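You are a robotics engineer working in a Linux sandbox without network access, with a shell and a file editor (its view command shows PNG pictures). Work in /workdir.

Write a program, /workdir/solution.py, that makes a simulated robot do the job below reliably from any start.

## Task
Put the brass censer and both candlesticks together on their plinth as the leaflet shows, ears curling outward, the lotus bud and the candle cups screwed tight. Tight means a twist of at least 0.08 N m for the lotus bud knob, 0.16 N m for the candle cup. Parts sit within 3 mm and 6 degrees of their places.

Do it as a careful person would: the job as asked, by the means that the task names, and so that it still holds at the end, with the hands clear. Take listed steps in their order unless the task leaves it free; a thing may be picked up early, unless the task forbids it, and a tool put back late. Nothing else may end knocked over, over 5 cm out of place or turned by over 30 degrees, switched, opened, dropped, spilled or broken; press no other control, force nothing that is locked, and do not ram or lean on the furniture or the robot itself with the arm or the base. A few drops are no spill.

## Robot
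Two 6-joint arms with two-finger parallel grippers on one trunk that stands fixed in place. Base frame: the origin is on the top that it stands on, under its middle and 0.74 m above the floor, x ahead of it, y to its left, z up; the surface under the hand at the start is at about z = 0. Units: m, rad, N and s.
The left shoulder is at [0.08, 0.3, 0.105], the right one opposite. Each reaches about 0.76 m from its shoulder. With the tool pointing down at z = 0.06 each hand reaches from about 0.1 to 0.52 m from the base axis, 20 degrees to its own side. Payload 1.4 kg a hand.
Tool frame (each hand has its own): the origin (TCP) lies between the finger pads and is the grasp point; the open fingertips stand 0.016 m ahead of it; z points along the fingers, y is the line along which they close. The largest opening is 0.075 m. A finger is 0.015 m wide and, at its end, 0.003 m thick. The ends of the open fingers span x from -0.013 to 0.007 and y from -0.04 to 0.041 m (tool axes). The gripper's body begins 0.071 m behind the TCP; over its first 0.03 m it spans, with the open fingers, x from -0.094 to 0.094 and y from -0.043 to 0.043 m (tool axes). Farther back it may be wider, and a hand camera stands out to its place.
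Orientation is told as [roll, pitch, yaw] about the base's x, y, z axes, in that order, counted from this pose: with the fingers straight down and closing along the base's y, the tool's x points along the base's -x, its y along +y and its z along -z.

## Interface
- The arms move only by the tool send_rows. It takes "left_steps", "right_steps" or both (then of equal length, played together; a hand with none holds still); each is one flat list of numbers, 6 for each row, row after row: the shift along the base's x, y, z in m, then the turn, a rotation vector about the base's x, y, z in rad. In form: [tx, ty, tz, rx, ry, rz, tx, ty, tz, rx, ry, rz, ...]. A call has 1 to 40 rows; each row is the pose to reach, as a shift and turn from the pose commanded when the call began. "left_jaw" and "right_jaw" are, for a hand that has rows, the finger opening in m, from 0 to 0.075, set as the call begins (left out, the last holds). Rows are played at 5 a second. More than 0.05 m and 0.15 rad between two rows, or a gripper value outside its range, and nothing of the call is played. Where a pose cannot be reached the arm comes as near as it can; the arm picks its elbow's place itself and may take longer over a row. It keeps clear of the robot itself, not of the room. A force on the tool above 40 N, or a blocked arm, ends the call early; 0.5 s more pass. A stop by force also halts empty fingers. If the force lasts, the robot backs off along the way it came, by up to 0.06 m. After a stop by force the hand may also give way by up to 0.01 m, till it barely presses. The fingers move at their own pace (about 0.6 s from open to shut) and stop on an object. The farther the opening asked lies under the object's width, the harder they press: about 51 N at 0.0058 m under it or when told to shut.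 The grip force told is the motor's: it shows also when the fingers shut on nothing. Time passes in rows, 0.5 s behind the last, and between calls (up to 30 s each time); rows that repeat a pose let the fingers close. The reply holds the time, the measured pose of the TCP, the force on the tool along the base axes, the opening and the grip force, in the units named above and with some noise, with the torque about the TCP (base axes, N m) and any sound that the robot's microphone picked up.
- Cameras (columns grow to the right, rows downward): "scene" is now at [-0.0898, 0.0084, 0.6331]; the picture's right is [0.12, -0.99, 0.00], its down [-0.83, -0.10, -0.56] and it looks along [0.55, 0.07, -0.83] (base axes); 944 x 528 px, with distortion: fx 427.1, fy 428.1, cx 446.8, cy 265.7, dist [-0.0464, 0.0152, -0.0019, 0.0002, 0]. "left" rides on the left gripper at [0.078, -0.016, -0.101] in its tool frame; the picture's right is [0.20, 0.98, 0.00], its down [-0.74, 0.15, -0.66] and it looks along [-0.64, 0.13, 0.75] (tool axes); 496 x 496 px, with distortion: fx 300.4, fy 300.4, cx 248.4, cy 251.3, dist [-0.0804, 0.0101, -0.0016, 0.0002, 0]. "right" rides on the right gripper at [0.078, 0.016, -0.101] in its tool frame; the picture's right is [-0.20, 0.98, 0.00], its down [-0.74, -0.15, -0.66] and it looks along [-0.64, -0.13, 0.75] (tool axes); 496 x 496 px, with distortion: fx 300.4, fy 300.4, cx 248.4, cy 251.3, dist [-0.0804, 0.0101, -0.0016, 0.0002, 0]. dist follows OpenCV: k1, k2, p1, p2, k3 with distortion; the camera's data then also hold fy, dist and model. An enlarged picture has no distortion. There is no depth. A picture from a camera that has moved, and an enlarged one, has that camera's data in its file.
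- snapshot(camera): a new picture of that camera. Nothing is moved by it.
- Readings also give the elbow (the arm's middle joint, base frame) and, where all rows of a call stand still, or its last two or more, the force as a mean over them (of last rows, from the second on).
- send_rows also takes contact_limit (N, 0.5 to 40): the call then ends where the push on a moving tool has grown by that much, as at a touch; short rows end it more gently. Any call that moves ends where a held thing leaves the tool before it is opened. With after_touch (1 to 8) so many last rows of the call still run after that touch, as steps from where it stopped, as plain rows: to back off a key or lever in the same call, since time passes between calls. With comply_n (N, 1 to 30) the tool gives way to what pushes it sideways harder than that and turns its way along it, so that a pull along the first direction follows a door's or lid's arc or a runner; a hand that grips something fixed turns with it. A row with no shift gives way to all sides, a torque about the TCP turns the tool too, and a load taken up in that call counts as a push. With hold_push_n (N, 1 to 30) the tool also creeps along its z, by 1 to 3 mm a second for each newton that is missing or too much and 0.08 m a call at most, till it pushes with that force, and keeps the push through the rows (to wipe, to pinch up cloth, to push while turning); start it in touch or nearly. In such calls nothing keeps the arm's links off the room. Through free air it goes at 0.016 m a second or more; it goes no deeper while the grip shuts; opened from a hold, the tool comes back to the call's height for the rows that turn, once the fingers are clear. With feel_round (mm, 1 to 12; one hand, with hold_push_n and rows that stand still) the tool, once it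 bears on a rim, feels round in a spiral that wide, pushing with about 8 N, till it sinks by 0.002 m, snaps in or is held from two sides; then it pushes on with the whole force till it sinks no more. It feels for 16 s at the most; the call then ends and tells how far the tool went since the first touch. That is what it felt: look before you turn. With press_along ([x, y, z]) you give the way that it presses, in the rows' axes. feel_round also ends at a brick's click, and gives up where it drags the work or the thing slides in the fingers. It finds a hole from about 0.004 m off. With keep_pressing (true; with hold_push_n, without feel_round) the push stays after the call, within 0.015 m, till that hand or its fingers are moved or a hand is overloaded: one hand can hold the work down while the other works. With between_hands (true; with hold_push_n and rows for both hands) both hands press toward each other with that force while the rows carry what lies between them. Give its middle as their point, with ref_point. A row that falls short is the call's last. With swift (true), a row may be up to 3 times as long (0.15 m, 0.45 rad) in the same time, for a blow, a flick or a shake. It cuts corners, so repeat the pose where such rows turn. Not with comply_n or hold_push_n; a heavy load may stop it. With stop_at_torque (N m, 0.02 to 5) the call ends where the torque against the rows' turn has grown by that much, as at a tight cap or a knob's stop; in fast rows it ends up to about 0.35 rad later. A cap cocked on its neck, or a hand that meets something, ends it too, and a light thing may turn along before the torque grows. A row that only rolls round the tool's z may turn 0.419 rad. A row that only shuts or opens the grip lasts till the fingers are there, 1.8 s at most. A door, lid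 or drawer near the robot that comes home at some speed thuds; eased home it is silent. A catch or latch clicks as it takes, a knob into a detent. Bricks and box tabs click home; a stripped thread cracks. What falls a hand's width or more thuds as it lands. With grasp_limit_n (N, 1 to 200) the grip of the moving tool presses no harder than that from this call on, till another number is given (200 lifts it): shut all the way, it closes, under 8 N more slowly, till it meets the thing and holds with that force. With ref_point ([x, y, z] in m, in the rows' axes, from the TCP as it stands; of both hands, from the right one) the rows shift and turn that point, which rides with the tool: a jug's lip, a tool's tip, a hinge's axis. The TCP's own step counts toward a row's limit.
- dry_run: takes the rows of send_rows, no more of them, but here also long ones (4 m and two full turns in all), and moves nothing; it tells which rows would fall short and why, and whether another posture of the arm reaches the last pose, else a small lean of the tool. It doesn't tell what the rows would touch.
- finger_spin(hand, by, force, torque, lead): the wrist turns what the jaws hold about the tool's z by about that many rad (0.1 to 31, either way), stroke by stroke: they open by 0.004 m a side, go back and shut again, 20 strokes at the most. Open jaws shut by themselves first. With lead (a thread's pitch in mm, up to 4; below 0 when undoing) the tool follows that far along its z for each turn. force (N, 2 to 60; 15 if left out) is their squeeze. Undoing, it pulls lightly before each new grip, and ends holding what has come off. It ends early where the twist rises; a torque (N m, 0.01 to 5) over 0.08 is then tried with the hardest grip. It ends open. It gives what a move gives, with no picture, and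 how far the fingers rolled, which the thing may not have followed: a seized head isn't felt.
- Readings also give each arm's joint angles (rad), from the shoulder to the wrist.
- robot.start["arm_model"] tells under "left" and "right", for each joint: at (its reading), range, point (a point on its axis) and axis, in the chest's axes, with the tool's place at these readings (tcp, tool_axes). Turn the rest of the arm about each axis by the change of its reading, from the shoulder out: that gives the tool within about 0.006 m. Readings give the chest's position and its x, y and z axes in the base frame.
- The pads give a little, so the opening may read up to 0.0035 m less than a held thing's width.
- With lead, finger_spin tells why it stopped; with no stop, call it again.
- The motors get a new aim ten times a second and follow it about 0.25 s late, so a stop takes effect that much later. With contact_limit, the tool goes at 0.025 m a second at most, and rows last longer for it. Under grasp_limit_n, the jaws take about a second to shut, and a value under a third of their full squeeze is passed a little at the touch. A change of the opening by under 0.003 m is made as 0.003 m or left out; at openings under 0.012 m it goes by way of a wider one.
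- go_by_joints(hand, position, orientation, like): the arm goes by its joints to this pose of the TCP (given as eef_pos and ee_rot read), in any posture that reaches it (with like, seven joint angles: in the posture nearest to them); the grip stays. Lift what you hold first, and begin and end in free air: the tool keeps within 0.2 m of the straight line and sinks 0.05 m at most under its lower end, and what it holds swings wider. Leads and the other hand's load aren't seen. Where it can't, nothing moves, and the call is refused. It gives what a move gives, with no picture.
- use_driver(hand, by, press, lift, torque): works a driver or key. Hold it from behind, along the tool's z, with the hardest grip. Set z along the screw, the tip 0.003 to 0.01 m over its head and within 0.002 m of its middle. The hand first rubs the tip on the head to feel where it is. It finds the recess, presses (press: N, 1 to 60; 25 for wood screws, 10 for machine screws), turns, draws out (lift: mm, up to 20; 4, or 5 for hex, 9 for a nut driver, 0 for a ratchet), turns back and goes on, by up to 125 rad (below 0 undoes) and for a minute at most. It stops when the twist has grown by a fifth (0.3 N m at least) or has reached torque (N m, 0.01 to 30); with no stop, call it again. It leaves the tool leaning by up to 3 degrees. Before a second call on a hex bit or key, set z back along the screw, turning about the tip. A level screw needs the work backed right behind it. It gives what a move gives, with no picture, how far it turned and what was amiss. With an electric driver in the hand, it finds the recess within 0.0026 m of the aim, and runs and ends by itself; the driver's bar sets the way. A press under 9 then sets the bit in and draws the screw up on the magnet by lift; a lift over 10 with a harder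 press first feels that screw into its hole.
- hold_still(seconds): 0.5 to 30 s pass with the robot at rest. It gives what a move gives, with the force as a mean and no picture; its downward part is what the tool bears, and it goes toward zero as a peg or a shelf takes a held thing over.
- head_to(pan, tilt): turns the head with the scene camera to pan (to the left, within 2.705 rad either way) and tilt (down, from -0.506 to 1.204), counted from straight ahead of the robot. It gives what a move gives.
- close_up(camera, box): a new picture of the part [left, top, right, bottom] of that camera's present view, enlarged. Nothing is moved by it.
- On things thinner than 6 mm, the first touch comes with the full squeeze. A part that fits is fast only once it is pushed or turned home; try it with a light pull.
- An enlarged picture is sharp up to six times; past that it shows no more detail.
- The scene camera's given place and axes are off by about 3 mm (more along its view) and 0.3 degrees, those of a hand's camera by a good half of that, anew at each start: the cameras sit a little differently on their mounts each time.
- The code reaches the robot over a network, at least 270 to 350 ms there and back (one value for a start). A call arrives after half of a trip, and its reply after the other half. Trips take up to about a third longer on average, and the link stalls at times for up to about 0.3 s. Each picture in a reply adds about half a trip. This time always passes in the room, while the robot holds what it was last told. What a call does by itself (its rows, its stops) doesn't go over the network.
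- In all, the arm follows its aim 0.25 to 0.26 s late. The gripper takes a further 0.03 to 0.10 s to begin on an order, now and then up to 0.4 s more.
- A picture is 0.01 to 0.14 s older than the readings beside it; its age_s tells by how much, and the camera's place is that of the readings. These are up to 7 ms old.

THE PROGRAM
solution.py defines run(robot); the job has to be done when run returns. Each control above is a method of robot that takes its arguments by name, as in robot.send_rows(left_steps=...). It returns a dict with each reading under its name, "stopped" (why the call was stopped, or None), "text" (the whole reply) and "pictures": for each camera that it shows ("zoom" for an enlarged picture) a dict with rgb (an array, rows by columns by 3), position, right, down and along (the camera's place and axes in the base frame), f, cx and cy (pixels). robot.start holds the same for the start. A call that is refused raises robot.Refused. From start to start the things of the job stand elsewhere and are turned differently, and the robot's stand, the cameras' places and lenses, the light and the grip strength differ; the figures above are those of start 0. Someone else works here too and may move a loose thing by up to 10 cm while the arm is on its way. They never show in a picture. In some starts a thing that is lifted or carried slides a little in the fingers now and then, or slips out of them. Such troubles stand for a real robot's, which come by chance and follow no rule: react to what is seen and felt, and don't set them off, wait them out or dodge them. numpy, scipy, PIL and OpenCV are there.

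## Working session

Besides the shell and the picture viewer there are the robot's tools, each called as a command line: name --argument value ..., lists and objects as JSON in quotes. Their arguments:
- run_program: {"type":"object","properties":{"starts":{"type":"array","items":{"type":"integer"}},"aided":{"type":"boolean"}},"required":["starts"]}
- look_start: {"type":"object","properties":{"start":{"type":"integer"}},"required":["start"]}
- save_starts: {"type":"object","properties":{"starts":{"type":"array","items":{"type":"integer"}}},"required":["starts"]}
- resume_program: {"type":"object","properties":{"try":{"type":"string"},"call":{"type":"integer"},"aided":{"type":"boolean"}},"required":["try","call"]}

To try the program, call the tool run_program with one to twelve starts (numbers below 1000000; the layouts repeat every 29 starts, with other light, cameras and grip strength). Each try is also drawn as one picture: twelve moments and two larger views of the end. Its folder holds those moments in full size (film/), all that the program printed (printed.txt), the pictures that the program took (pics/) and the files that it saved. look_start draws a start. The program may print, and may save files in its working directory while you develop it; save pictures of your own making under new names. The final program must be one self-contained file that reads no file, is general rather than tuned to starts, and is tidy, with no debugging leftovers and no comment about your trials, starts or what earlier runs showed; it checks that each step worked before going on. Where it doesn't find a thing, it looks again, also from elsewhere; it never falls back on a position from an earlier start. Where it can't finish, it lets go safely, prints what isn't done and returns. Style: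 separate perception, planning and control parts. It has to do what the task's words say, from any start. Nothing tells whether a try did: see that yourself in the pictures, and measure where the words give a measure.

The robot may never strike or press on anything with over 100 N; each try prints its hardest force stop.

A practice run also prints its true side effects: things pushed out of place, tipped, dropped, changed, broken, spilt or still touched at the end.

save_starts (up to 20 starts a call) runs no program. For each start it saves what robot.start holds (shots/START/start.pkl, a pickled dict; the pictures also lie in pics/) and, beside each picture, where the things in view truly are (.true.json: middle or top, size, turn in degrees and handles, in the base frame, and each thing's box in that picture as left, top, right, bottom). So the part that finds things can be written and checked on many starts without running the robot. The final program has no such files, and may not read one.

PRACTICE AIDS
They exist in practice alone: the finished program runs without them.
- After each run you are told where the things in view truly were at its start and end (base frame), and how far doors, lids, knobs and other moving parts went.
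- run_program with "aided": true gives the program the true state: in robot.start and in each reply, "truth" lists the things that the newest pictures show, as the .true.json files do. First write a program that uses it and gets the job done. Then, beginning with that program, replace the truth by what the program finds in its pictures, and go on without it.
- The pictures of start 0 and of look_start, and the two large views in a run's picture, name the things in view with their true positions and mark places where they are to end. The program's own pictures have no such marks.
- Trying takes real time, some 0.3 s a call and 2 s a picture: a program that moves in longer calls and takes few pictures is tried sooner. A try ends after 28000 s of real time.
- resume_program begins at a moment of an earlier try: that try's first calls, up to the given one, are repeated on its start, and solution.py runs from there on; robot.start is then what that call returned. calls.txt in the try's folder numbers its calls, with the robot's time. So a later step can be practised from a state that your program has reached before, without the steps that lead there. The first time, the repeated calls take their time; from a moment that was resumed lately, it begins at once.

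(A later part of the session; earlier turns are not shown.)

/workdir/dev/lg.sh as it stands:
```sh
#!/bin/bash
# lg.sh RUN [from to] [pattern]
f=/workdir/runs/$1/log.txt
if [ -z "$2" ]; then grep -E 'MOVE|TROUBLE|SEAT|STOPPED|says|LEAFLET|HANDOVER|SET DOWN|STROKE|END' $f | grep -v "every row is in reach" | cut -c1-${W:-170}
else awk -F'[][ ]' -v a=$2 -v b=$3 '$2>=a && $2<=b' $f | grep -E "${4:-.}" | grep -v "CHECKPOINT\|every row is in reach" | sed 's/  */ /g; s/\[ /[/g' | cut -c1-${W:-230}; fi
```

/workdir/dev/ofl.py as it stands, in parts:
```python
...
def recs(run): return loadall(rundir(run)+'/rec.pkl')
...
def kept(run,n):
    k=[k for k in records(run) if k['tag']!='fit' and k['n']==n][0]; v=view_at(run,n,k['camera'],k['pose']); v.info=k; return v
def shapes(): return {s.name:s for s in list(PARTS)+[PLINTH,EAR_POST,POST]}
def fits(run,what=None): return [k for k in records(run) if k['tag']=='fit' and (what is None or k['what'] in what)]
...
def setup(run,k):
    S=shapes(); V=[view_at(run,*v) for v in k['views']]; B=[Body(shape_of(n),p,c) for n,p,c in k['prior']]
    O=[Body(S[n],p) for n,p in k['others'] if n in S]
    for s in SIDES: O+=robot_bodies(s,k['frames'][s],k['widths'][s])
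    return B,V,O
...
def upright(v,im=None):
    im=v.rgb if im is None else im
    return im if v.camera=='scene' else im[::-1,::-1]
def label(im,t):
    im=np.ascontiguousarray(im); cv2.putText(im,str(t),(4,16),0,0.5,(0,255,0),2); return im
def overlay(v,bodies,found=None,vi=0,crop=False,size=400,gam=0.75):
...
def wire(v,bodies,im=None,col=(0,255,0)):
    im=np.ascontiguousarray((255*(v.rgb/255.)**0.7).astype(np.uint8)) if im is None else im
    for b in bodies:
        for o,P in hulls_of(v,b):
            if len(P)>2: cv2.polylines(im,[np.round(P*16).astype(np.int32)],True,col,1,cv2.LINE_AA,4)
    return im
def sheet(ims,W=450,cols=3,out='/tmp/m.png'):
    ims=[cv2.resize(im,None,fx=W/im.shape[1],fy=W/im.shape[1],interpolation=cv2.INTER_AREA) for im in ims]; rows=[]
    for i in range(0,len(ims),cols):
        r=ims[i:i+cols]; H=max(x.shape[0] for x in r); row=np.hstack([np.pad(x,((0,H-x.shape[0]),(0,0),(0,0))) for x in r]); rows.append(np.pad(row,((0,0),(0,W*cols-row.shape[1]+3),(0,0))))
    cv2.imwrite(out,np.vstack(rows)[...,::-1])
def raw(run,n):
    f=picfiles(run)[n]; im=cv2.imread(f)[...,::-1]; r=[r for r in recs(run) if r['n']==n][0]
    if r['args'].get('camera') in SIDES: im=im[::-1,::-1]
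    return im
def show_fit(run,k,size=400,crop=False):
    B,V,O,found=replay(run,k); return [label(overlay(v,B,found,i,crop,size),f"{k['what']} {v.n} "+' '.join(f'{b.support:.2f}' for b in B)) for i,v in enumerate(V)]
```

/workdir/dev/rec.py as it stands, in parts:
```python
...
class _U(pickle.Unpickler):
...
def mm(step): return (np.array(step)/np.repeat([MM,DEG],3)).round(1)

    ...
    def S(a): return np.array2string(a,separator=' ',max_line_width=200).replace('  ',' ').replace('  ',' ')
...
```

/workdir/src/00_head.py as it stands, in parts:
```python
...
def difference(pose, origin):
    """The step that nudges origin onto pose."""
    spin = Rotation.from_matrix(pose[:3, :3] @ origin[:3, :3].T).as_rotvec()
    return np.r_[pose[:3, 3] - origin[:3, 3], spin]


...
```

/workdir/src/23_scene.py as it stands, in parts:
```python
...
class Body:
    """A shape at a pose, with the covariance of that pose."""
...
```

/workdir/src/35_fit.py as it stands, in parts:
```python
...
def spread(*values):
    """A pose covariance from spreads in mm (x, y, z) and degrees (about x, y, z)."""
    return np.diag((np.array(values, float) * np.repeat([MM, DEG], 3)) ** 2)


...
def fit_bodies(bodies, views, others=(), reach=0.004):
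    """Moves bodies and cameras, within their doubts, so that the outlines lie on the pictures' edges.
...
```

```bash
cd /workdir && W=150 dev/lg.sh 021_start0 | head -30; grep -h "inspect" runs/021_start{0,1,13}/log.txt | sed 's/  */ /g' | cut -c1-220 | head -20
```

```text
[137 216s] LEAFLET [(array([0.608, 0.103, 0.   ]), 0, array([-0.094, -0.229,  0.   ]), array([0.166, 0.219, 0.285]))] MISSING []
[140 219s] MOVE censer stand [0.335 0.228 0.   ] left 0 23 0.4 (True, array([ 0.26 , -0.021,  0.02 ]))
[187 275s]   SEAT censer stand [0.5 1.5 3.1] 3.1
[187 275s] TROUBLE the censer stand does not sit right
[187 275s] MOVE censer stand [ 0.26  -0.022  0.022] right 0 23 0.3 (True, array([ 0.26 , -0.022,  0.02 ]))
[225 324s]   SEAT censer stand [ 1.6 -0.5  1.2] 1.2
[225 324s] MOVE candlestick foot [0.367 0.34  0.   ] left 1 8 1.4 (True, array([0.133, 0.005, 0.02 ]))
[261 374s]   SEAT candlestick foot [0.4 4.  0.8] 0.8
[261 374s] TROUBLE the candlestick foot does not sit right
[261 374s] MOVE candlestick foot [0.13  0.006 0.024] right 1 8 1.5 (True, array([0.13 , 0.005, 0.02 ]))
[293 421s]   SEAT candlestick foot [0.5 2.2 0.3] 0.3
[293 421s] TROUBLE the candlestick foot does not sit right
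[293 421s] MOVE candlestick foot [0.425 0.123 0.   ] left 0 30 1.5 (True, array([0.13 , 0.006, 0.02 ]))
[308 451s] TROUBLE the left arm has no clear way
[308 451s] TROUBLE the left arm has no clear way
[319 469s] TROUBLE the left arm has no clear way
[319 469s] SET DOWN [0.29 0.12 0.  ]
[332 494s] END ['candlestick foot not in place', 'candlestick foot not in place', 'censer bowl not in place', 'censer lid not in place', 'lotus bud no
[187 275s] inspect stand [-2.2 0.6 1.5 0.7 3. 0.3] 0.72 47:0.56,183:0.77 ERR[ 4.5 -3. 1.5] | stack [ 0.1 -0.3 0. -0. 0. -0.2] 0.73 64:0.58,117:0.81 cam[ 0.7 -0.5 -0.1]
[225 324s] inspect stand [ 0.4 0.5 -0.5 0.3 -1.1 0.5] 0.75 55:0.59,91:0.84 ERR[ 6.8 -1.1 -0.5] | stack [ 0.1 -0.1 0. 0. -0. -0. ] 0.87 83:0.88,87:0.87 cam[-0.3 0.3 -0.4]
[261 374s] inspect foot [ 0.3 0.5 4. -0.1 0.8 0.1] 0.54 143:0.58,169:0.52 ERR[ 3.2 -1.1 4.5] | stack [-0.2 0.1 -0.1 0. 0. 0. ] 0.85 109:0.82,146:0.88 cam[-0.1 -0. 0.5]
[293 421s] inspect foot [-0.1 0. 2.2 0.1 -0.3 0.2] 0.75 137:0.73,175:0.77 ERR[ 0.6 -1. 2.7] | stack [-0.2 -0.2 -0. -0. 0. -0. ] 0.88 130:0.87,135:0.89 cam[-0.2 -0. -0.2]
[134 193s] inspect stand [-0.7 -0.1 0.1 0.5 -0.2 -0.2] 0.83 37:0.88,139:0.81 ERR[-0. -0.5 0.1] | stack [-0.2 -0. -0. -0. -0. 0. ] 0.88 71:0.89,100:0.88 cam[0.1 0.1 0. ]
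[173 246s] inspect foot [ 0.3 -0.2 5.5 0.4 3.2 -0.1] 0.62 127:0.62,159:0.63 ERR[ 4.3 -0.8 5.9] | stack [-0.1 0.1 -0.1 0. 0. -0.1] 0.87 143:0.87,144:0.87 cam[ 0.3 0.4 -0. ]
[146 220s] inspect stand [ 1.2 0.3 -0.5 -0.1 -0.7 -0. ] 0.82 43:0.85,90:0.81 ERR[ 0.7 0.2 -0.5] | stack [-0.1 -0. 0. 0. 0. -0. ] 0.89 127:0.89,115:0.88 cam[-0.4 -0.8 -0.1]
[176 258s] inspect foot [-0.1 0.2 1.2 -0.6 -0.6 0.2] 0.75 105:0.74,150:0.75 ERR[-0.4 -0.1 1.7] | stack [ 0. -0.2 0. -0. 0. 0. ] 0.88 158:0.88,146:0.88 cam[-0.2 -0.1 -0.3]
[208 304s] inspect foot [-1.6 -0. 2.5 -0.7 -1.8 -0. ] 0.65 127:0.59,107:0.71 ERR[-1.7 0.3 2.9] | stack [ 0.2 0.1 -0.1 0. 0. -0. ] 0.88 138:0.88,125:0.87 cam[-0.4 -1.2 0.9]
[241 339s] inspect foot [-1. 0. 2.6 -1.4 -1.5 0.5] 0.64 132:0.60,110:0.70 ERR[-1.2 1.8 3.1] | stack [ 0.3 0.6 -0.1 0. 0. 0. ] 0.88 138:0.88,132:0.88 cam[-0.6 -1.4 0.6]
[287 387s] inspect foot [-1.8 -0.2 2.3 -0.1 -0.9 0.1] 0.71 125:0.70,103:0.73 ERR[-0.8 -0.3 2.8] | stack [ 0.3 0.5 -0.1 0. 0. -0. ] 0.88 137:0.88,126:0.88 cam[ 0. -1.8 0.7]
```

```bash
cd /workdir && cat > /tmp/a1.py <<'EOF'
exec(open('/workdir/dev/ofl.py').read())
ims=[]
for run in ('021_start0','021_start1','021_start13','021_start2'):
    for k in fits(run,('inspect',)):
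        name=k['prior'][0][0]
        if 'bud' in name: continue
        res=[]
        for hyp in (spread(1.5,1.5,1.5,2,2,3),spread(1.2,1.2,0.3,0.2,0.2,2)):
            B,V,O=setup(run,k)
            for v,d in zip(V,k['doubts']): v.doubt=d
            B[0].doubt=hyp
            V2=fit_bodies(B,V,O,k['reach']); f=fit_bodies.found
            res.append((mm(difference(B[0].pose,k['prior'][0][1])),round(B[0].support,2),round(B[0].evidence*1e3),round(B[1].support,2)))
            if run=='021_start1' and 'foot' in name or run=='021_start0' and k['n']==187: ims+=[overlay(v,B,f,i,False,450) for i,v in enumerate(V2)]
        print(run,k['n'],name[-5:],*res)
sheet(ims,400,4)
EOF
python3 /tmp/a1.py
```

```text
021_start0 187 stand (array([-2.2,  0.6,  1.5,  0.7,  3. ,  0.3]), 0.72, 67, 0.73) (array([-0.3, -0.2, -0.2,  0. ,  0. , -0.2]), 0.83, 75, 0.53)
021_start0 225 stand (array([ 0.4,  0.5, -0.5,  0.3, -1.1,  0.5]), 0.75, 58, 0.87) (array([-0.2,  0.5, -0.2,  0.1,  0. ,  0.5]), 0.75, 58, 0.87)
021_start0 261  foot (array([ 0.3,  0.5,  4. , -0.1,  0.8,  0.1]), 0.54, -7, 0.85) (array([ 0.7,  0.4,  0.6, -0. , -0.2, -0.2]), 0.7, 86, 0.82)
021_start0 293  foot (array([-0.1,  0. ,  2.2,  0.1, -0.3,  0.2]), 0.75, 135, 0.88) (array([ 0.3,  0.1,  0.4,  0.1, -0.1,  0.3]), 0.82, 138, 0.87)
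021_start1 134 stand (array([-0.7, -0.1,  0.1,  0.5, -0.2, -0.2]), 0.83, 91, 0.88) (array([-0.5, -0.1,  0. ,  0.2, -0. , -0.3]), 0.83, 92, 0.88)
021_start1 173  foot (array([ 0.3, -0.2,  5.5,  0.4,  3.2, -0.1]), 0.62, 48, 0.87) (array([ 0.7, -0.6,  0.3, -0. , -0.1, -0. ]), 0.81, 133, 0.87)
021_start13 146 stand (array([ 1.2,  0.3, -0.5, -0.1, -0.7, -0. ]), 0.82, 66, 0.89) (array([ 0.5,  0.2, -0. ,  0.1,  0. , -0.2]), 0.82, 67, 0.89)
021_start13 176  foot (array([-0.1,  0.2,  1.2, -0.6, -0.6,  0.2]), 0.75, 112, 0.88) (array([ 0.3,  0.4,  0.1,  0. , -0. ,  0. ]), 0.81, 142, 0.88)
021_start13 208  foot (array([-1.6, -0. ,  2.5, -0.7, -1.8, -0. ]), 0.65, 62, 0.88) (array([-1.8,  0.5,  0.4, -0. , -0.1, -0.1]), 0.78, 139, 0.88)
021_start13 241  foot (array([-1. ,  0. ,  2.6, -1.4, -1.5,  0.5]), 0.64, 61, 0.88) (array([-1.2,  0.2,  0.3, -0.1,  0.1, -0. ]), 0.8, 146, 0.87)
021_start13 287  foot (array([-1.8, -0.2,  2.3, -0.1, -0.9,  0.1]), 0.71, 98, 0.88) (array([-1.8,  0. ,  0.5,  0.1, -0.1,  0.1]), 0.78, 133, 0.88)
021_start2 269 stand (array([ 0.1,  0.2, -0.3,  0.2,  0.7,  0.6]), 0.84, 95, 0.87) (array([ 0.1, -0. , -0.1,  0.1,  0.3,  0.1]), 0.84, 93, 0.87)
021_start2 301  foot (array([-0.5, -0.3,  1.8,  0.5, -0. ,  0.1]), 0.82, 159, 0.87) (array([0.2, 0.1, 0.5, 0.3, 0.1, 0.2]), 0.82, 146, 0.87)
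021_start2 338  foot (array([ 4. ,  1.2, -2.1,  0.2, -0.9,  0.5]), 0.64, 35, 0.87) (array([ 3.2,  0.7, -0.5,  0.1, -0.4, -0.5]), 0.7, 55, 0.85)
021_start2 372  foot (array([ 4.7,  0.9, -1.2,  0.4, -1.3, -1.1]), 0.63, 27, 0.86) (array([ 4. ,  0.6, -0.4, -0.2, -0.3, -0.2]), 0.63, 29, 0.85)
021_start2 408  bowl (array([-1.2, -0.2,  0.9,  0. ,  0.4,  0.1]), 0.85, 221, 0.86) (array([-0.5,  0.2,  0.2, -0. ,  0. , -0.1]), 0.85, 220, 0.87)
021_start2 449 r lid (array([ 0.4, -0.1,  0.1,  0.5,  0.1, -1.2]), 0.85, 78, 0.76) (array([ 0.3, -0.2,  0. ,  0.1,  0. , -0.2]), 0.84, 76, 0.76)
021_start2 672 r ear (array([ 3.6,  0.8, -0.6,  0.8,  0. , -1.4]), 0.82, 42, 0.75) (array([ 2.8,  0.1, -0.1,  0.3,  0.1, -1.7]), 0.81, 42, 0.75)
```

View /tmp/m.png

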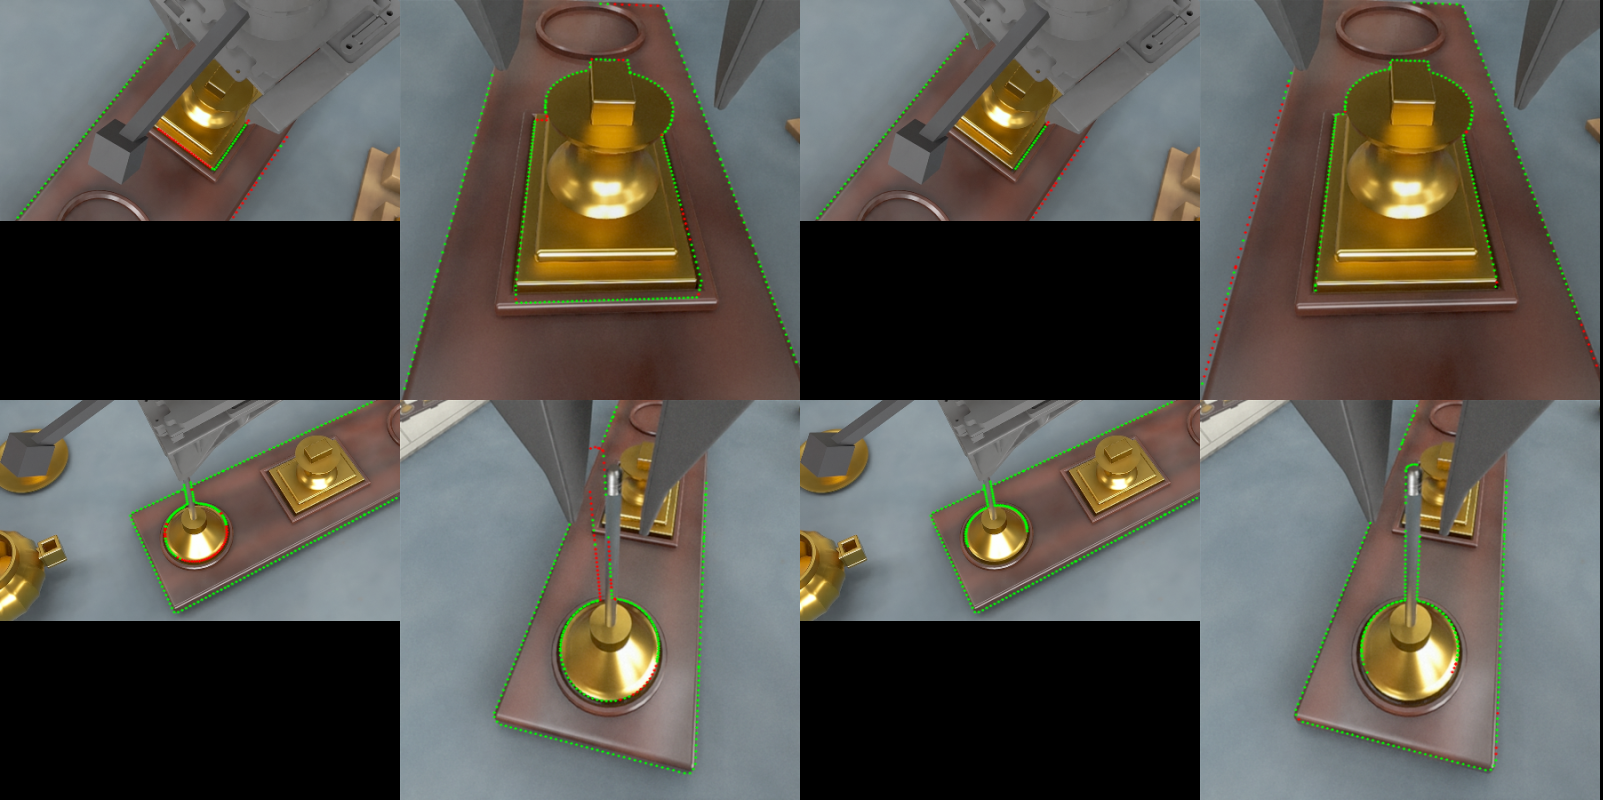

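```bash
cd /workdir && for r in 021_start0 021_start2; do grep -E "locate|grip |lifted|miss|inspect|home" runs/$r/log.txt | sed 's/  */ /g; s/\[ /[/g; s/[0-9]*:[0-9.]*,[0-9]*:[0-9.]* ERR/ERR/; s/| stack.*cam/cam/; s/ [0-9]*s\]/]/' | cut -c1-110 | head -$([ $r = 021_start0 ] && echo 14 || echo 62); done
```

```text
[148] locate stand [0.2 -0.2 0.1 0.1 -0. -0.1] 0.87 ERR[2.4 0.1 -0.4] cam[0.4 -1.1 -0.8]
[153] lifted [-1.7 -0.2 -1.3 -0.1 0.3 -0.1] 0.0428
[155] grip stand [0.8 1. 0.6 0.1 0.1 -0.2] 0.88 ERR[2.5 -0.2 0.2] cam[0. -0.5 0. ]
[161] grip stand [-0.9 -1.5 0.1 0.2 0. 0. ] 0.85 ERR[1.7 -1.4 1.3] cam[-0.4 -1.8 0. ]
[168] grip stand [-0.1 -1. 0.1 0. 0.1 0.1] 0.84 ERR[1.4 -1.6 1. ] cam[-0. -1.1 -0.4]
[168] miss [-0.5 -0.9 2. 0.1 0.2 0.2] 0.0428
[173] grip stand [0.2 0.5 -0.1 0.1 -0.2 0.1] 0.85 ERR[1.7 -1.9 0.2] cam[0.2 0.4 0.1]
[173] miss [0.1 1.4 2.2 0.1 -0.2 -0. ] 0.0428
[178] grip stand [2.6 -0.4 0.4 0.1 -0.2 0.1] 0.85 ERR[4.1 -2. 1. ] cam[1.8 -0.6 0.4]
[178] miss [2.2 -0.8 3. -0.1 -0.1 0. ] 0.0428
[181] grip stand [0.9 -0. -0.2 0.1 0.2 0. ] 0.86 ERR[4.8 -2.1 0.8] cam[1.1 0.1 0.2]
[181] miss [0.2 0.6 2.8 0.3 0.4 0.2] 0.0428
[182] home [1.4 -0.6 0.3 -0. -0.5 -0.1] [1.6, 0.3, 4.5]
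[187] inspect stand [-2.2 0.6 1.5 0.7 3. 0.3] 0.72 ERR[4.5 -3. 1.5] cam[0.7 -0.5 -0.1]
[244] locate stand [1.3 -0.1 -0.5 0.6 -0.2 1.4] 0.78 ERR[0.7 1.3 -1. ] cam[0.1 0.4 -1. ]
[249] lifted [-2.2 1.8 -2.3 0.3 0.6 -0. ] 0.0426
[251] grip stand [0.2 1.6 0.3 -0.1 0.2 0.2] 0.87 ERR[0.7 0.8 -0.9] cam[-0.5 0.2 -0. ]
[257] grip stand [0.3 -0.3 -0.8 0. -0. 0. ] 0.84 ERR[-0.2 1. 0.2] cam[0.3 -0. -0.7]
[263] grip stand [0.4 0.2 -0.1 -0.3 -0.2 -0.2] 0.85 ERR[0.3 1.5 0. ] cam[-0.2 0.1 -0.3]
[263] miss [0.6 0.1 2. -0.4 -0.1 0. ] 0.0426
[264] home [-0.8 -0.4 0.1 -0. 0.3 -0.1] [-0.3, 1.6, 3.8]
[269] inspect stand [0.1 0.2 -0.3 0.2 0.7 0.6] 0.84 ERR[0.2 2. -0.3] cam[-0.3 0.1 -0.2]
[276] locate foot [-0.2 -0.5 0.1 0.1 0. -0.7] 0.84 ERR[-0.1 0.9 0.1] cam[-0.4 -0.6 -0.8]
[281] lifted [-2.1 -0.3 -0.4 0.1 0.4 -0.1] 0.0052
[283] grip foot [1. 0.9 1.3 0. -0.3 0.2] 0.87 ERR[0.4 0.4 -0.5] cam[-0. -0.1 0. ]
[289] grip foot [-0. 0.8 -1. 0.2 0.2 -0.4] 0.85 ERR[-0.4 0.4 2. ] cam[-0.3 -0.1 -1.3]
[295] grip foot [0.1 -0.5 0.1 -0.1 0.1 -0. ] 0.82 ERR[-0.3 0.5 1.8] cam[0. -0. -0.4]
[295] miss [0.1 -0. 2.3 0.1 0. 0. ] 0.0052
[296] home [-0.3 -0.4 1.4 0.1 -0.3 0.2] [1.1, 0.1, 5.7]
[301] inspect foot [-0.5 -0.3 1.8 0.5 -0. 0.1] 0.82 ERR[-0.6 0.5 2.3] cam[-0.2 -0.3 -0.4]
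[307] locate foot [-1.7 -2.1 0.5 0.2 0.1 -1.4] 0.83 ERR[-0.9 1.6 0.5] cam[1.1 0.1 -1.8]
[312] lifted [-0.5 -0.5 -0.6 -0.2 0.1 -0.1] 0.0049
[314] grip foot [0.5 -0.7 0.5 0.1 0.1 0.2] 0.83 ERR[0.6 2.2 -0.2] cam[0.4 0.7 0.1]
[320] grip foot [-0.6 0.6 1. -0. -0.3 0.2] 0.79 ERR[-0.6 0.7 0.6] cam[0. 0.9 0.2]
[325] grip foot [-1.3 0.1 0.7 -0.3 0.6 -0.1] 0.71 ERR[-0.7 1.2 1.6] cam[0.5 -0.8 -0.1]
[325] miss [-1. -0.1 3.1 -0.4 0.5 -0. ] 0.0049
[328] grip foot [1.1 -0.1 -1.3 0.5 -0.6 0.3] 0.73 ERR[-1.3 0.8 1. ] cam[0.4 0.1 0.2]
[328] miss [1.7 -0.5 1.5 0.3 -0.7 0.4] 0.0049
[332] grip foot [0.2 0.1 0. 0.4 -0. 0.1] 0.74 ERR[-0.8 1. 1.7] cam[0.2 -0.1 -0.2]
[332] miss [0.4 0. 3.2 0.5 -0.1 -0. ] 0.0049
[333] home [-0.1 -0.2 1.9 0.1 0.1 -0.2] [-0.1, -1.5, 3.7]
[338] inspect foot [4. 1.2 -2.1 0.2 -0.9 0.5] 0.64 ERR[0.5 1.5 -1.6] cam[-0.8 0.2 0.3]
[343] locate foot [0.5 -1.6 -0.4 -0.2 0.1 -0.6] 0.69 ERR[1.1 0.1 -2. ] cam[-0.9 -1.5 0.5]
[348] lifted [-1.1 0. -0.8 0.1 0.7 -0.2] 0.0051
[350] grip foot [-0.5 -1.3 5.9 -0.4 0.2 0.5] 0.75 ERR[-1.1 -0.4 2.8] cam[-0. 0.6 -1.9]
[355] grip foot [0.6 0.7 -3.1 0.4 -0.6 -0.1] 0.78 ERR[-0.8 1.2 0.9] cam[-1. 0.3 -0.1]
[359] grip foot [0.3 0.6 -0.8 0.1 -0.3 -0.3] 0.69 ERR[-0.9 1.3 0.2] cam[0.9 -1. 0.2]
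[359] miss [-0.1 0.8 2.7 0.2 0. -0.3] 0.0051
[362] grip foot [-0.2 -0.2 0.9 -0. -0.3 0.2] 0.71 ERR[-1.8 1.4 1.4] cam[0.6 -0.2 -0.1]
[362] miss [-0.9 0.1 3.9 0.1 -0.2 -0. ] 0.0051
[366] grip foot [-0.2 -0. -0. 0.7 -0.3 0.2] 0.75 ERR[-2.6 0.4 1.9] cam[1. -0.1 0. ]
[366] miss [0.2 -0.1 3.4 0.7 -0.6 0.4] 0.0051
[367] home [-1. -0.7 1.7 0. 0. 0.2] [0.9, -1.9, 3.5]
[372] inspect foot [4.7 0.9 -1.2 0.4 -1.3 -1.1] 0.63 ERR[-0.2 1.3 -0.7] cam[-1.4 0.3 0.1]
[378] locate bowl [-1.1 -0.4 0.4 0. 0. -2.4] 0.85 ERR[-0.1 1.3 -0.1] cam[0.5 -0.1 -2. ]
[383] lifted [-1.2 -1.6 -3.2 -0.5 0.4 -0.1] 0.0555
[385] grip bowl [-0.4 0.7 1.1 0.1 -0.3 0. ] 0.83 ERR[-1. 1.3 0.3] cam[0.4 -0.4 -0.1]
[391] grip bowl [-0.2 -0.7 -0.4 -0.3 0.2 -0.2] 0.84 ERR[-1. 0.2 1.5] cam[-0.1 -0.5 -0.2]
[399] grip bowl [0.5 0.4 -0. 0.2 0.2 0.2] 0.85 ERR[-1. 1. 1.7] cam[-0.1 -0.2 -0.1]
[399] miss [0.8 -0.1 1.7 -0. 0.2 2.1] 0.0555
[402] grip bowl [0.3 0. 0.2 -0.1 0. 0.1] 0.85 ERR[-0.8 0. 1.8] cam[0. 0.2 0.1]
[402] miss [0. 0.2 3.8 -0. 0.1 0.5] 0.0555
[403] home [-1.3 0.1 1. 0.1 0. -0.1] [3.0, 0.4, 5.5]
[408] inspect bowl [-1.2 -0.2 0.9 0. 0.4 0.1] 0.85 ERR[-0.9 0.6 0.9] cam[0.2 0.2 -0.5]
[415] locate r lid [0.1 0.5 0.1 0. 0.1 -2.9] 0.79 ERR[0.1 1.2 -0.4] cam[-1.4 0.8 -1.3]
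[420] lifted [-0.4 0.8 -2.8 0.1 0.1 -0. ] 0.0558
[422] grip r lid [0.6 1.3 -0.9 2.6 0.8 -0.5] 0.77 ERR[-0.6 0.6 -0.4] cam[-1.1 0.6 -0.1]
[429] grip r lid [-0. -1. -0.4 0.4 -1.7 -0.1] 0.81 107:0.81 ERR[-0.3 -0.3 0.6] cam[0.2 -0.8 -0.7]
[434] grip r lid [-0.7 0.4 -0.7 0.8 -0.7 0.2] 0.81 91:0.81 ERR[-1. -0.8 0.7] cam[0.2 0.4 -0.8]
[434] miss [-1.1 0.7 1.7 0.8 -0.6 0.3] 0.0558
[437] grip r lid [1. 0.6 -0.3 0.6 -1.6 0.2] 0.82 92:0.82 ERR[-1.5 -0.3 0.5] cam[-0.1 -0. -0.2]
[437] miss [0.9 0.2 2.5 0.7 -1.5 -0.2] 0.0558
[440] grip r lid [1.5 1. 0.1 0.6 -0.8 -0.1] 0.82 90:0.82 ERR[-0.4 0.4 0.7] cam[-0.1 -0. 0.1]
[440] miss [1.8 0.8 2.7 0.7 -0.8 0.2] 0.0558
[443] grip r lid [1. 0.6 -0.2 -0.2 -0.5 0.1] 0.81 92:0.81 ERR[0.4 0.4 -0.3] cam[-0. 0.1 0.1]
[443] miss [0.6 0.7 3.8 -0.1 -0.4 -0.1] 0.0558
```

```bash
cd /workdir && cat > /tmp/a2.py <<'EOF'
exec(open('/workdir/dev/ofl.py').read())
run='021_start2'
for r in recs(run):
    if r['n'] in (301,332,337,338,343,366,371,372,408) and r['reply'].get('truth'):
        print(r['n'],[(t['name'][-7:],t['centre'],t.get('turn')) for t in r['reply']['truth'] if 'foot' in t['name'] or 'plinth' in t['name']])
ims=[]
for k in fits(run,('inspect','grip')):
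    if k['n'] in (332,338,366,372):
        print(k['n'],k['prior'][0][1][:3,3],k['post'][0][:3,3],k['prior'][1][1][:3,3],k['post'][1][:3,3])
        ims+=show_fit(run,k,450)
sheet(ims,400,4)
EOF
python3 /tmp/a2.py
```

```text
301 [(' plinth', [0.321, 0.36, 0.013], None), ('ck foot', [0.459, 0.669, 0.074], None), ('ck foot', [0.19, 0.344, 0.094], None)]
332 [(' plinth', [0.321, 0.36, 0.013], None), ('ck foot', [0.452, 0.374, 0.101], None), ('ck foot', [0.19, 0.344, 0.094], None)]
337 [(' plinth', [0.321, 0.36, 0.013], None), ('ck foot', [0.453, 0.375, 0.094], None), ('ck foot', [0.19, 0.344, 0.094], None)]
338 [(' plinth', [0.321, 0.36, 0.013], None), ('ck foot', [0.453, 0.375, 0.094], None), ('ck foot', [0.19, 0.344, 0.094], None)]
343 [(' plinth', [0.321, 0.36, 0.013], None), ('ck foot', [0.453, 0.375, 0.094], None), ('ck foot', [0.19, 0.344, 0.094], None)]
366 [(' plinth', [0.321, 0.36, 0.013], None), ('ck foot', [0.453, 0.374, 0.101], None), ('ck foot', [0.19, 0.344, 0.094], None)]
371 [(' plinth', [0.321, 0.36, 0.013], None), ('ck foot', [0.453, 0.374, 0.094], None), ('ck foot', [0.19, 0.344, 0.094], None)]
372 [(' plinth', [0.321, 0.36, 0.013], None), ('ck foot', [0.453, 0.374, 0.094], None), ('ck foot', [0.19, 0.344, 0.094], None)]
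408 [(' plinth', [0.321, 0.36, 0.013], None), ('ck foot', [0.453, 0.374, 0.094], None), ('ck foot', [0.19, 0.344, 0.094], None)]
332 [0.4511 0.3756 0.0287] [0.4513 0.3756 0.0287] [0.451  0.3756 0.0255] [0.4509 0.3756 0.0255]
338 [0.4506 0.3756 0.0205] [0.4546 0.3768 0.0184] [0.4509 0.3756 0.0255] [0.4507 0.3757 0.0255]
366 [0.4514 0.3754 0.0289] [0.4512 0.3754 0.0289] [0.4513 0.3755 0.0255] [0.4509 0.3755 0.0255]
372 [0.4498 0.3748 0.0205] [0.4545 0.3758 0.0193] [0.4509 0.3755 0.0255] [0.4508 0.3756 0.0255]
```

View /tmp/m.png

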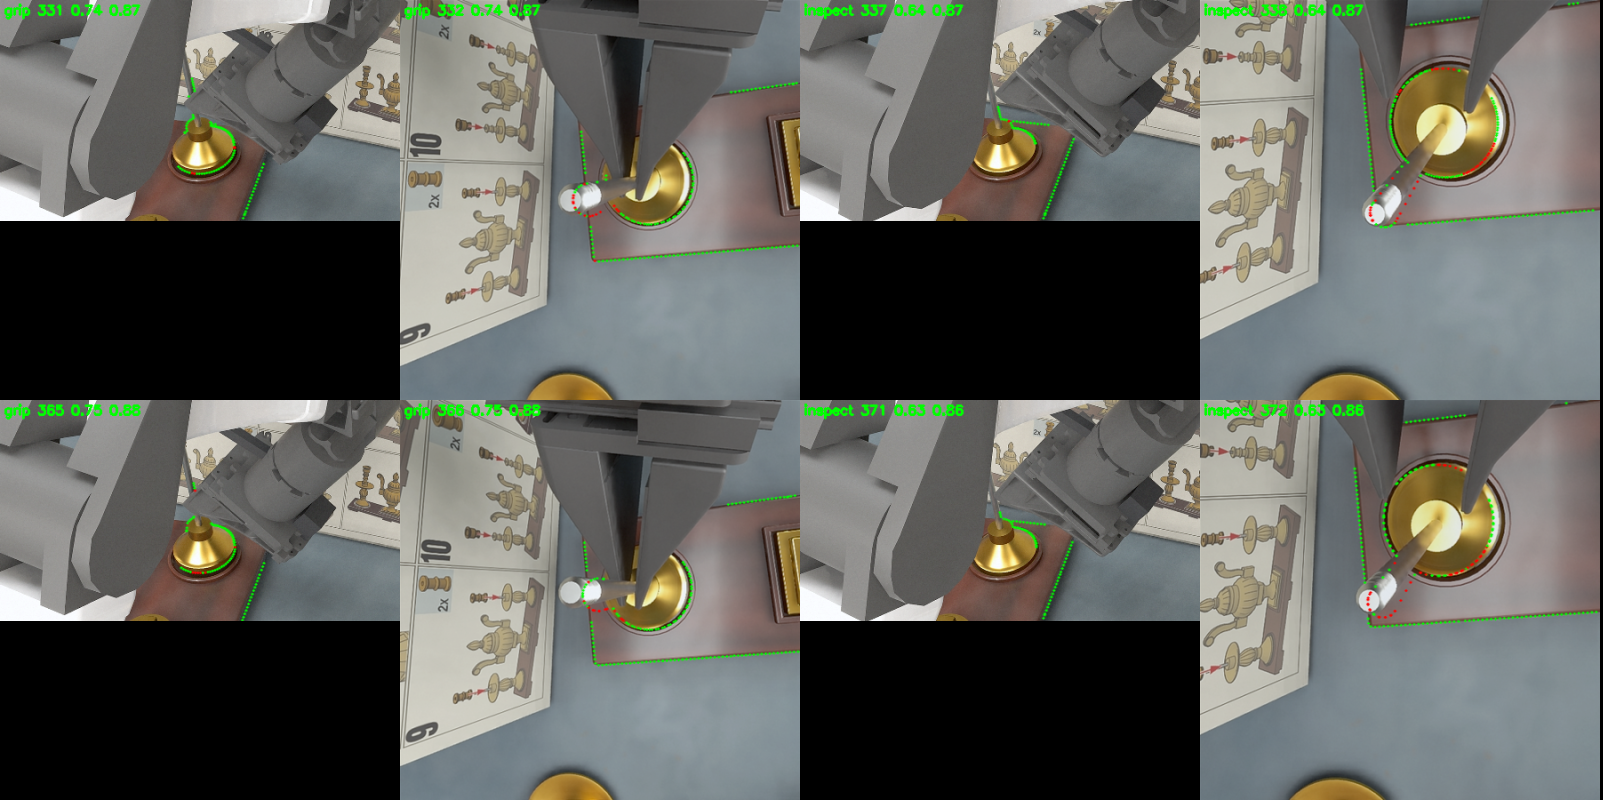

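```bash
cd /workdir && W=170 dev/lg.sh 021_start2 30 110 "blob|lookout" | head -44;  W=200 dev/lg.sh 021_start2 455 475 "blob|scan|TROUBLE|MOVE|locate"; grep -c HANDOVER runs/*/log.txt
```

```text
[68 115s] blob scene [0.495 0.552 0.02 ] 0.053 ('drip pan', array([0.5112, 0.566 , 0.0005]), 0.88, 0)
[69 115s] blob scene [0.308 0.135 0.02 ] 0.049 ('censer stand', array([0.3178, 0.1395, -0.0002]), 0.76, 1)
[70 115s] blob scene [0.575 -0.064 0.02 ] 0.043 ('drip pan', array([0.5945, -0.0666, 0.0005]), 0.88, 0)
[71 115s] blob scene [0.447 0.656 0.02 ] 0.045 ('candlestick foot', array([0.4597, 0.673 , -0.0005]), 0.83, 0)
[72 115s] blob scene [0.326 0.561 0.02 ] 0.054 None
[73 115s] blob scene [0.192 -0.163 0.02 ] 0.032 ('censer lid', array([0.1971, -0.1654, 0.0007]), 0.86, 0)
[74 115s] blob scene [0.451 0.127 0.02 ] 0.032 ('candlestick foot', array([0.4628, 0.1306, 0.0003]), 0.85, 0)
[75 115s] blob scene [0.206 0.06 0.02 ] 0.044 ('censer ear', array([0.2104, 0.0695, 0.0039]), 0.8, 3)
[76 115s] blob scene [0.162 0.136 0.02 ] 0.023 ('fluted stem', array([0.1587, 0.1356, 0.0002]), 0.82, 0)
[77 115s] blob scene [0.424 -0.108 0.02 ] 0.026 ('candle cup', array([0.4233, -0.1066, 0.0002]), 0.76, 0)
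[78 115s] blob scene [0.337 -0.079 0.02 ] 0.024 ('plain neck', array([0.3389, -0.0789, 0.0002]), 0.89, 0)
[79 115s] blob scene [0.42 0.058 0.02 ] 0.021 ('lotus bud', array([0.4255, 0.0396, 0.0107]), 0.81, 83)
[82 126s] blob scene [0.14 0.645 0.02 ] 0.032 ('fluted stem', array([0.1385, 0.6397, 0.0003]), 0.86, 0)
[83 126s] blob scene [0.2 0.78 0.02] 0.028 ('candle cup', array([0.2027, 0.78 , 0.0003]), 0.86, 0)
[85 130s] lookout left 89.4 of 229.1 [0.32 0.61 0.03]
[89 138s] blob scene [0.323 0.572 0.02 ] 0.048 ('censer bowl', array([0.2946, 0.5636, -0.0002]), 0.79, 0)
[90 138s] lookout right 66.6 of 142.8 [0.34 -0.61 0.03]
[96 151s] lookout right 36.1 of 92.2 [0.28 -0.6 0.03]
[99 158s] lookout left 26.7 of 47.4 [0.17 0.49 0.03]
[106 173s] blob left [0.121 0.464 0.02 ] 0.018 ('plain neck', array([0.1254, 0.4686, 0.0017]), np.float64(0.82), 0)
[106 173s] lookout left 7.5 of 20.9 [0.16 0.56 0.03]
[109 181s] lookout right 2.8 of 6.4 [0.25 -0.54 0.03]
[455 731s] locate s bud [-1.7 -0.5 -0.3 -0.7 -0. 1.8] 0.79 138:0.80,177:0.79 ERR[-0.1 1. 0.4] cam[-0. -1.3 0.3]
[465 746s] scan scene []
[466 746s] scan left [(' cup', 0.5, 0.25, 0.63)]
[466 746s] TROUBLE things have been moved
[468 749s] scan scene []
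[469 749s] blob scene [0.198 0.789 0.02 ] 0.023 ('candle cup', array([0.2033, 0.7809, 0.0003]), np.float64(0.7), 0)
[470 749s] scan left [(' cup', 0.38, 0.0, 0.9)]
[470 749s] TROUBLE things have been moved
runs/005_start0/log.txt:0
runs/005_start6/log.txt:0
runs/006_start23/log.txt:0
runs/006_start3/log.txt:0
runs/006_start9/log.txt:0
runs/007_start4/log.txt:0
runs/007_start9/log.txt:0
runs/008_start9/log.txt:0
runs/009_start4/log.txt:0
runs/009_start9/log.txt:0
runs/010_start4/log.txt:0
runs/010_start9/log.txt:0
runs/011_start4/log.txt:0
runs/011_start9/log.txt:0
runs/012_start0/log.txt:0
runs/012_start4/log.txt:0
runs/012_start9/log.txt:0
runs/013_start0/log.txt:0
runs/013_start9/log.txt:0
runs/014_start0/log.txt:0
runs/015_start0/log.txt:0
runs/016_start0/log.txt:0
runs/017_start0/log.txt:0
runs/017_start1/log.txt:0
runs/018_start0/log.txt:4
runs/018_start1/log.txt:1
runs/019_start0/log.txt:0
runs/020_start0/log.txt:0
runs/021_start0/log.txt:0
runs/021_start1/log.txt:0
runs/021_start13/log.txt:0
runs/021_start2/log.txt:0
```

```bash
cd /workdir && cat src/40_find.py
```

```text
# =============================================================================
# Perception: finding things
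# =============================================================================

SURE, LIKELY = 0.7, 0.5
TABLE_AREA = (-0.06, 0.72), (-0.88, 0.88)
EAR_IN_BLOCK = shift(z=5 * MM) @ turn(1, 3 * DEG)


def table_coloured(rgb):
    return rgb[..., 2] - rgb[..., 0] > 0.03 * (rgb[..., 2] + rgb[..., 0])


def grown(mask, pixels):
    return cv2.dilate(mask.astype(np.uint8), cv2.getStructuringElement(cv2.MORPH_ELLIPSE, (2 * pixels + 1,) * 2))


def find_plinth(view, arms):
    """The best place for the plinth's dark red top in a wide view; None if none is good."""
    step, half = 4 * MM, 52
    grid = level_grid((-0.1, 0.7), (-0.7, 0.7), step, PLINTH_TOP)
    colours = view.colours_at(grid)
    red, green, blue = np.moveaxis(colours, -1, 0)
    evidence = ((red - green > 0.03 * (red + green)) & (red - green > 1.3 * (green - blue))) * 1.0 - table_coloured(colours)
    evidence *= cv2.remap(silhouette(view, arms), view.pixels(grid).astype(np.float32), None, cv2.INTER_NEAREST) == 0
    offsets, best = level_grid((-half * step, (half + 0.5) * step), (-half * step, (half + 0.5) * step), step, 0), None
    for yaw in np.arange(0, 180, 2) * DEG:
        outside = (abs(apply(turn(2, -yaw), offsets)) - PLINTH.high)[..., :2].max(-1)
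        top, border = outside < 0, (outside > 0) & (outside < 0.025)
        score = cv2.filter2D(evidence, -1, top / top.sum() - border / border.sum(), borderType=cv2.BORDER_CONSTANT)
        if score.max() > (best[0] if best else 0.8):
            best = score.max(), standing(*grid.reshape(-1, 3)[score.argmax(), :2], 0, yaw)
    return best and Body(PLINTH, best[1], spread(5, 5, 1.5, 0.15, 0.15, 2))


def find_leaflet(landmarks, rng):
    """The leaflet's leaning board as an obstacle, from the landmarks in its print; None if they show none."""
    points = landmarks[(abs(landmarks - [0.58, 0, 0.17]) < [0.27, 0.8, 0.13]).all(1)]
    if len(points) < 30:
        return None
    corners = points[rng.integers(0, len(points), (200, 3))]
    normals = np.cross(corners[:, 1] - corners[:, 0], corners[:, 2] - corners[:, 0])
    near = (abs(((points[:, None] - corners[:, 0]) * unit(normals)).sum(-1)) < 4 * MM) & (norm(normals) > 1e-3)
    points = points[near[:, near.sum(0).argmax()]]
    if len(points) < 25:
        return None
    normal = np.linalg.svd(points - points.mean(0), full_matrices=False)[2][2]
    frame = standing(*points.mean(0)[:2], 0, np.arctan(normal[1] / normal[0]))
    local = apply(inverse(frame), points) / MM
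    slope, foot = np.polyfit(local[:, 2], local[:, 0], 1)
    left, right = np.percentile(local[:, 1], [1, 99])
    span = min(left - 30, right - 400), max(right + 30, left + 400)
    side = [(foot - 6, 0), (foot + 285 * slope - 6, 285), (foot + 285 * slope + 40, 285), (foot + 285 * slope + 90, 0)]
    return Body(Shape("leaflet", [Piece(np.array([(x, y, z) for x, z in side for y in span]) * MM, "paper", None)]), frame)


def brass_blobs(view, known):
    """Patches of brass on the table that no known body explains, as (place, radius), largest first."""
    explained = silhouette(view, [body for body in known if body.shape is not PLINTH])
    brass = (tint(view.smooth, "brass") > 0.8) & (grown(explained, 2 if view.camera == "scene" else 7) == 0)
    count, labels, boxes, _ = cv2.connectedComponentsWithStats(grown(brass, 2))
    table = table_coloured(view.smooth) | (silhouette(view, [body for body in known if body.shape is PLINTH]) > 0)
    blobs = []
    for label in np.flatnonzero(boxes[1:, 4] > 40) + 1:
        left, top, width, height, _ = boxes[label]
        window = np.s_[max(top - 8, 0):top + height + 8, max(left - 8, 0):left + width + 8]
        own = labels[window] == label
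        place = view.on_level([left + width / 2, top + height / 2], 0.02)[0]
        scale = view.scale_at(place)
        area, radius = (brass[window] & own).sum() / scale ** 2, max(width, height) / 2 / scale
        on_table = all(low < value < high for value, (low, high) in zip(place, TABLE_AREA))
        if on_table and area > 1.1e-4 and radius < 0.15 and table[window][(grown(own, 6) > 0) & ~own].mean() > 0.15:
            blobs.append((area, place, radius))
    return [blob[1:] for blob in sorted(blobs, key=lambda blob: -blob[0])]


def well_seen(view, points, blockers):
    """Which points a wide view shows with room for a part around them."""
    pixels, mask = view.pixels(points), past_fingers(view)
    seen = view.inside(pixels, 30) & ((norm(points - view.eye) < 0.5) | (view.camera == "scene"))
    for corner in itertools.product((-25, 25), repeat=2):
        seen[seen] = mask[tuple((pixels[seen] + corner).astype(int).T[::-1])] > 0
    seen[seen] = ~hidden(view.eye, points[seen], blockers, 8 * MM)
    return seen


def usual_rests(shape):
    """How a part stands at the start: upright, but the bud lies and the ears are in their block."""
    if shape is KNOB:
        return [rest for rest in shape.rests if abs(rest[2, 2]) < 0.5]
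    return [EAR_IN_BLOCK if shape is EAR else np.eye(4)]


def post_under(ear):
    """The piece of the ear block that an ear stands in; none if it lies."""
    upright = ear.shape is EAR and lean_of(ear.pose) < 15 * DEG
    return [Body(EAR_POST, standing(*ear.pose[:2, 3], 0, yaw_of(ear.pose)))] * int(upright)


def likely_bodies(view, place, radius, guesses, known):
    """Slides each guess, a (shape, rest), over a blob. Returns the bodies that match best, in order."""
    scale = 750
    patch = view.patch(view.pixels(place), int((2 * radius + 0.03) * scale), scale / view.scale_at(place))
    level = np.clip((tint(patch.rgb, "brass") - 0.35) / 0.55, 0, 1)
    unseen = (silhouette(patch, [body for body in known if body.shape.look != "wood"]) > 0) | ~patch.rgb.any(2)
    level[unseen] = 0.4
    spot = np.array(np.mgrid[:len(level), :len(level)]) - len(level) / 2
    blob = max((level * ~unseen)[np.hypot(*spot) < 1.2 * radius * scale].sum(), 1)
    matches = []
    for shape, rest in guesses:
        height, ranked = apply(rest, shape.centre)[2], []
        start = view.on_level(view.pixels(place), height)[0]
        for pose in shape.turned(rest, 15 * DEG):
            body = Body(shape, shift(*(start - apply(pose, shape.centre))[:2]) @ pose)
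            hulls = [hull for hull, piece in zip(hulls_of(patch, body), shape.pieces) if piece.look == "brass"]
            mask = paint(np.zeros(level.shape, np.uint8), hulls)
            left, top, width, tall = cv2.boundingRect(grown(mask, 5))
            mask = mask[top:top + tall, left:left + width].astype(np.float32)
            if not 0 < mask.sum() < 4 * blob:
                continue
            rim = mask - cv2.GaussianBlur(mask, (0, 0), 2.0)
            fill = cv2.matchTemplate(level, mask, cv2.TM_CCORR) / mask.sum()
            score = cv2.matchTemplate(level, rim, cv2.TM_CCORR) / (rim * mask).sum() * fill
            score += 0.3 * fill * min(mask.sum() / blob, 1)
            rows, columns = np.mgrid[:len(score), :len(score[0])]
            score[np.hypot(columns - left, rows - top) > (radius + 0.01) * scale] = 0
            _, best, _, corner = cv2.minMaxLoc(score)
            moved = patch.on_level(patch.pixels(start) + corner - [left, top], height)[0]
            ranked.append((best, Body(shape, shift(*(moved - start)) @ body.pose)))
        matches += sorted(ranked, key=lambda match: -match[0])[:2]
    matches.sort(key=lambda match: -match[0])
    return [body for score, body in matches[:6] if score > max(0.3, 0.7 * matches[0][0])]


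def brass_shown(view, bodies, others):
    """For each body: how much of it shows beside all else, how much of that is brass, and how much bare table or wood."""
    masks = [paint(np.zeros(view.size[::-1], np.uint8),
                   [hull for hull, piece in zip(hulls_of(view, body), body.shape.pieces) if piece.look == "brass"])
             for body in bodies]
    alone = sum(masks, silhouette(view, [other for other in others if other.shape.look != "wood"])) == 1
    shares = []
    for body, mask in zip(bodies, masks):
        colours = view.rgb[alone & (mask > 0)]
        shown = len(colours) / max(mask.sum(), 1) * view.inside(view.pixels(body.box)).mean()
        brass = tint(colours, "brass") > 0.5
        bare = table_coloured(colours.astype(float)) | (~brass & (tint(colours, "wood") > 0.8))
        shares.append((shown, brass.sum() / max(len(colours), 1), bare.sum() / max(len(colours), 1)))
    return shares


def identify(view, place, radius, guesses, known):
    """The part that best explains a blob in an enlarged view; None if none does."""
    bodies = likely_bodies(view, place, radius, guesses, known)
    for body in bodies:
        tilt = 0.3 if lean_of(body.pose) < DEG else 2 if post_under(body) else 8
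        body.doubt = spread(4, 4, 1.5, tilt, tilt, 10)
        others = known + post_under(body)
        fit_bodies([body], [view], others, 3 * MM)
        body.support *= min(1.0, brass_shown(view, [body], others)[0][1] / 0.75, body.shown / 0.55)
    return max((body for body in bodies if body.support > SURE), key=lambda body: body.evidence, default=None)


def merged(bodies, frame):
    """Several bodies as one, with its origin in frame."""
    pieces = [Piece(apply(inverse(frame) @ body.pose, piece.corners), piece.look, piece.give, piece.round)
              for body in bodies for piece in body.shape.pieces]
    return Body(Shape("stack", pieces), frame)


def table_plane(points, spreads):
    """The change of frame that lays measured points of the table top on z = 0."""
    rows, weights = np.c_[points[:, :2], np.ones(len(points))], 1 / spreads ** 2
    for _ in range(5):
        normal = rows.T @ (rows * weights[:, None]) + np.diag(np.array([0.4 * DEG, 0.4 * DEG, 5 * MM]) ** -2)
        plane = np.linalg.solve(normal, rows.T @ (weights * points[:, 2]))
        weights = 1 / (spreads ** 2 + (rows @ plane - points[:, 2]) ** 2)
    return nudge(np.eye(4), np.array([0, 0, -plane[2], -plane[1], plane[0], 0]))
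```

```bash
cd /workdir && W=170 dev/lg.sh 021_start2 110 680 "blob|lookout" | grep -i "ear\|None" | head; cat > /tmp/a3.py <<'EOF'
exec(open('/workdir/dev/ofl.py').read())
run='021_start2'; S=shapes(); ims=[]
for n in (75,466,470):
    v=kept(run,n); B=[Body(S[a],p) for a,p in v.info['bodies']+v.info.get('post',[]) if a in S and ('ear' in a or 'cup' in a)]
    ims.append(label(upright(v,wire(v,B)),n))
ims.append(raw(run,75))
sheet(ims,400,4)
EOF
python3 /tmp/a3.py; W=200 dev/lg.sh 018_start0 | grep -A3 HANDOVER | head -12
```

```text
[232 458s] blob scene [0.197 0.038 0.02 ] 0.012 None
[238 466s] blob left [0.158 0.034 0.02 ] 0.045 ('censer ear', array([0.1653, 0.0709, 0.0039]), 0.82, 4)
[447 571s] HANDOVER 2.7 2 [ 0.367 -0.068  0.269]
[492 632s]   SEAT candlestick foot [1.4 0.2 1.7]
[492 632s] MOVE candlestick foot [0.365 0.338 0.   ] right 0 68 0.7 (True, array([0.136, 0.006, 0.017]))
[614 767s] TROUBLE the candlestick foot does not go into its seat
--
[651 797s] HANDOVER 2.4 2 [ 0.228 -0.001  0.269]
[667 828s] SET DOWN [0.27 0.12 0.  ]
[671 831s] TROUBLE things have been moved
[671 831s] SET DOWN [0.27 0.12 0.  ]
--
[816 1001s] HANDOVER 2.4 2 [0.325 0.113 0.304]
[868 1074s]   SEAT candlestick foot [0.3 3.1 0.4]
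```

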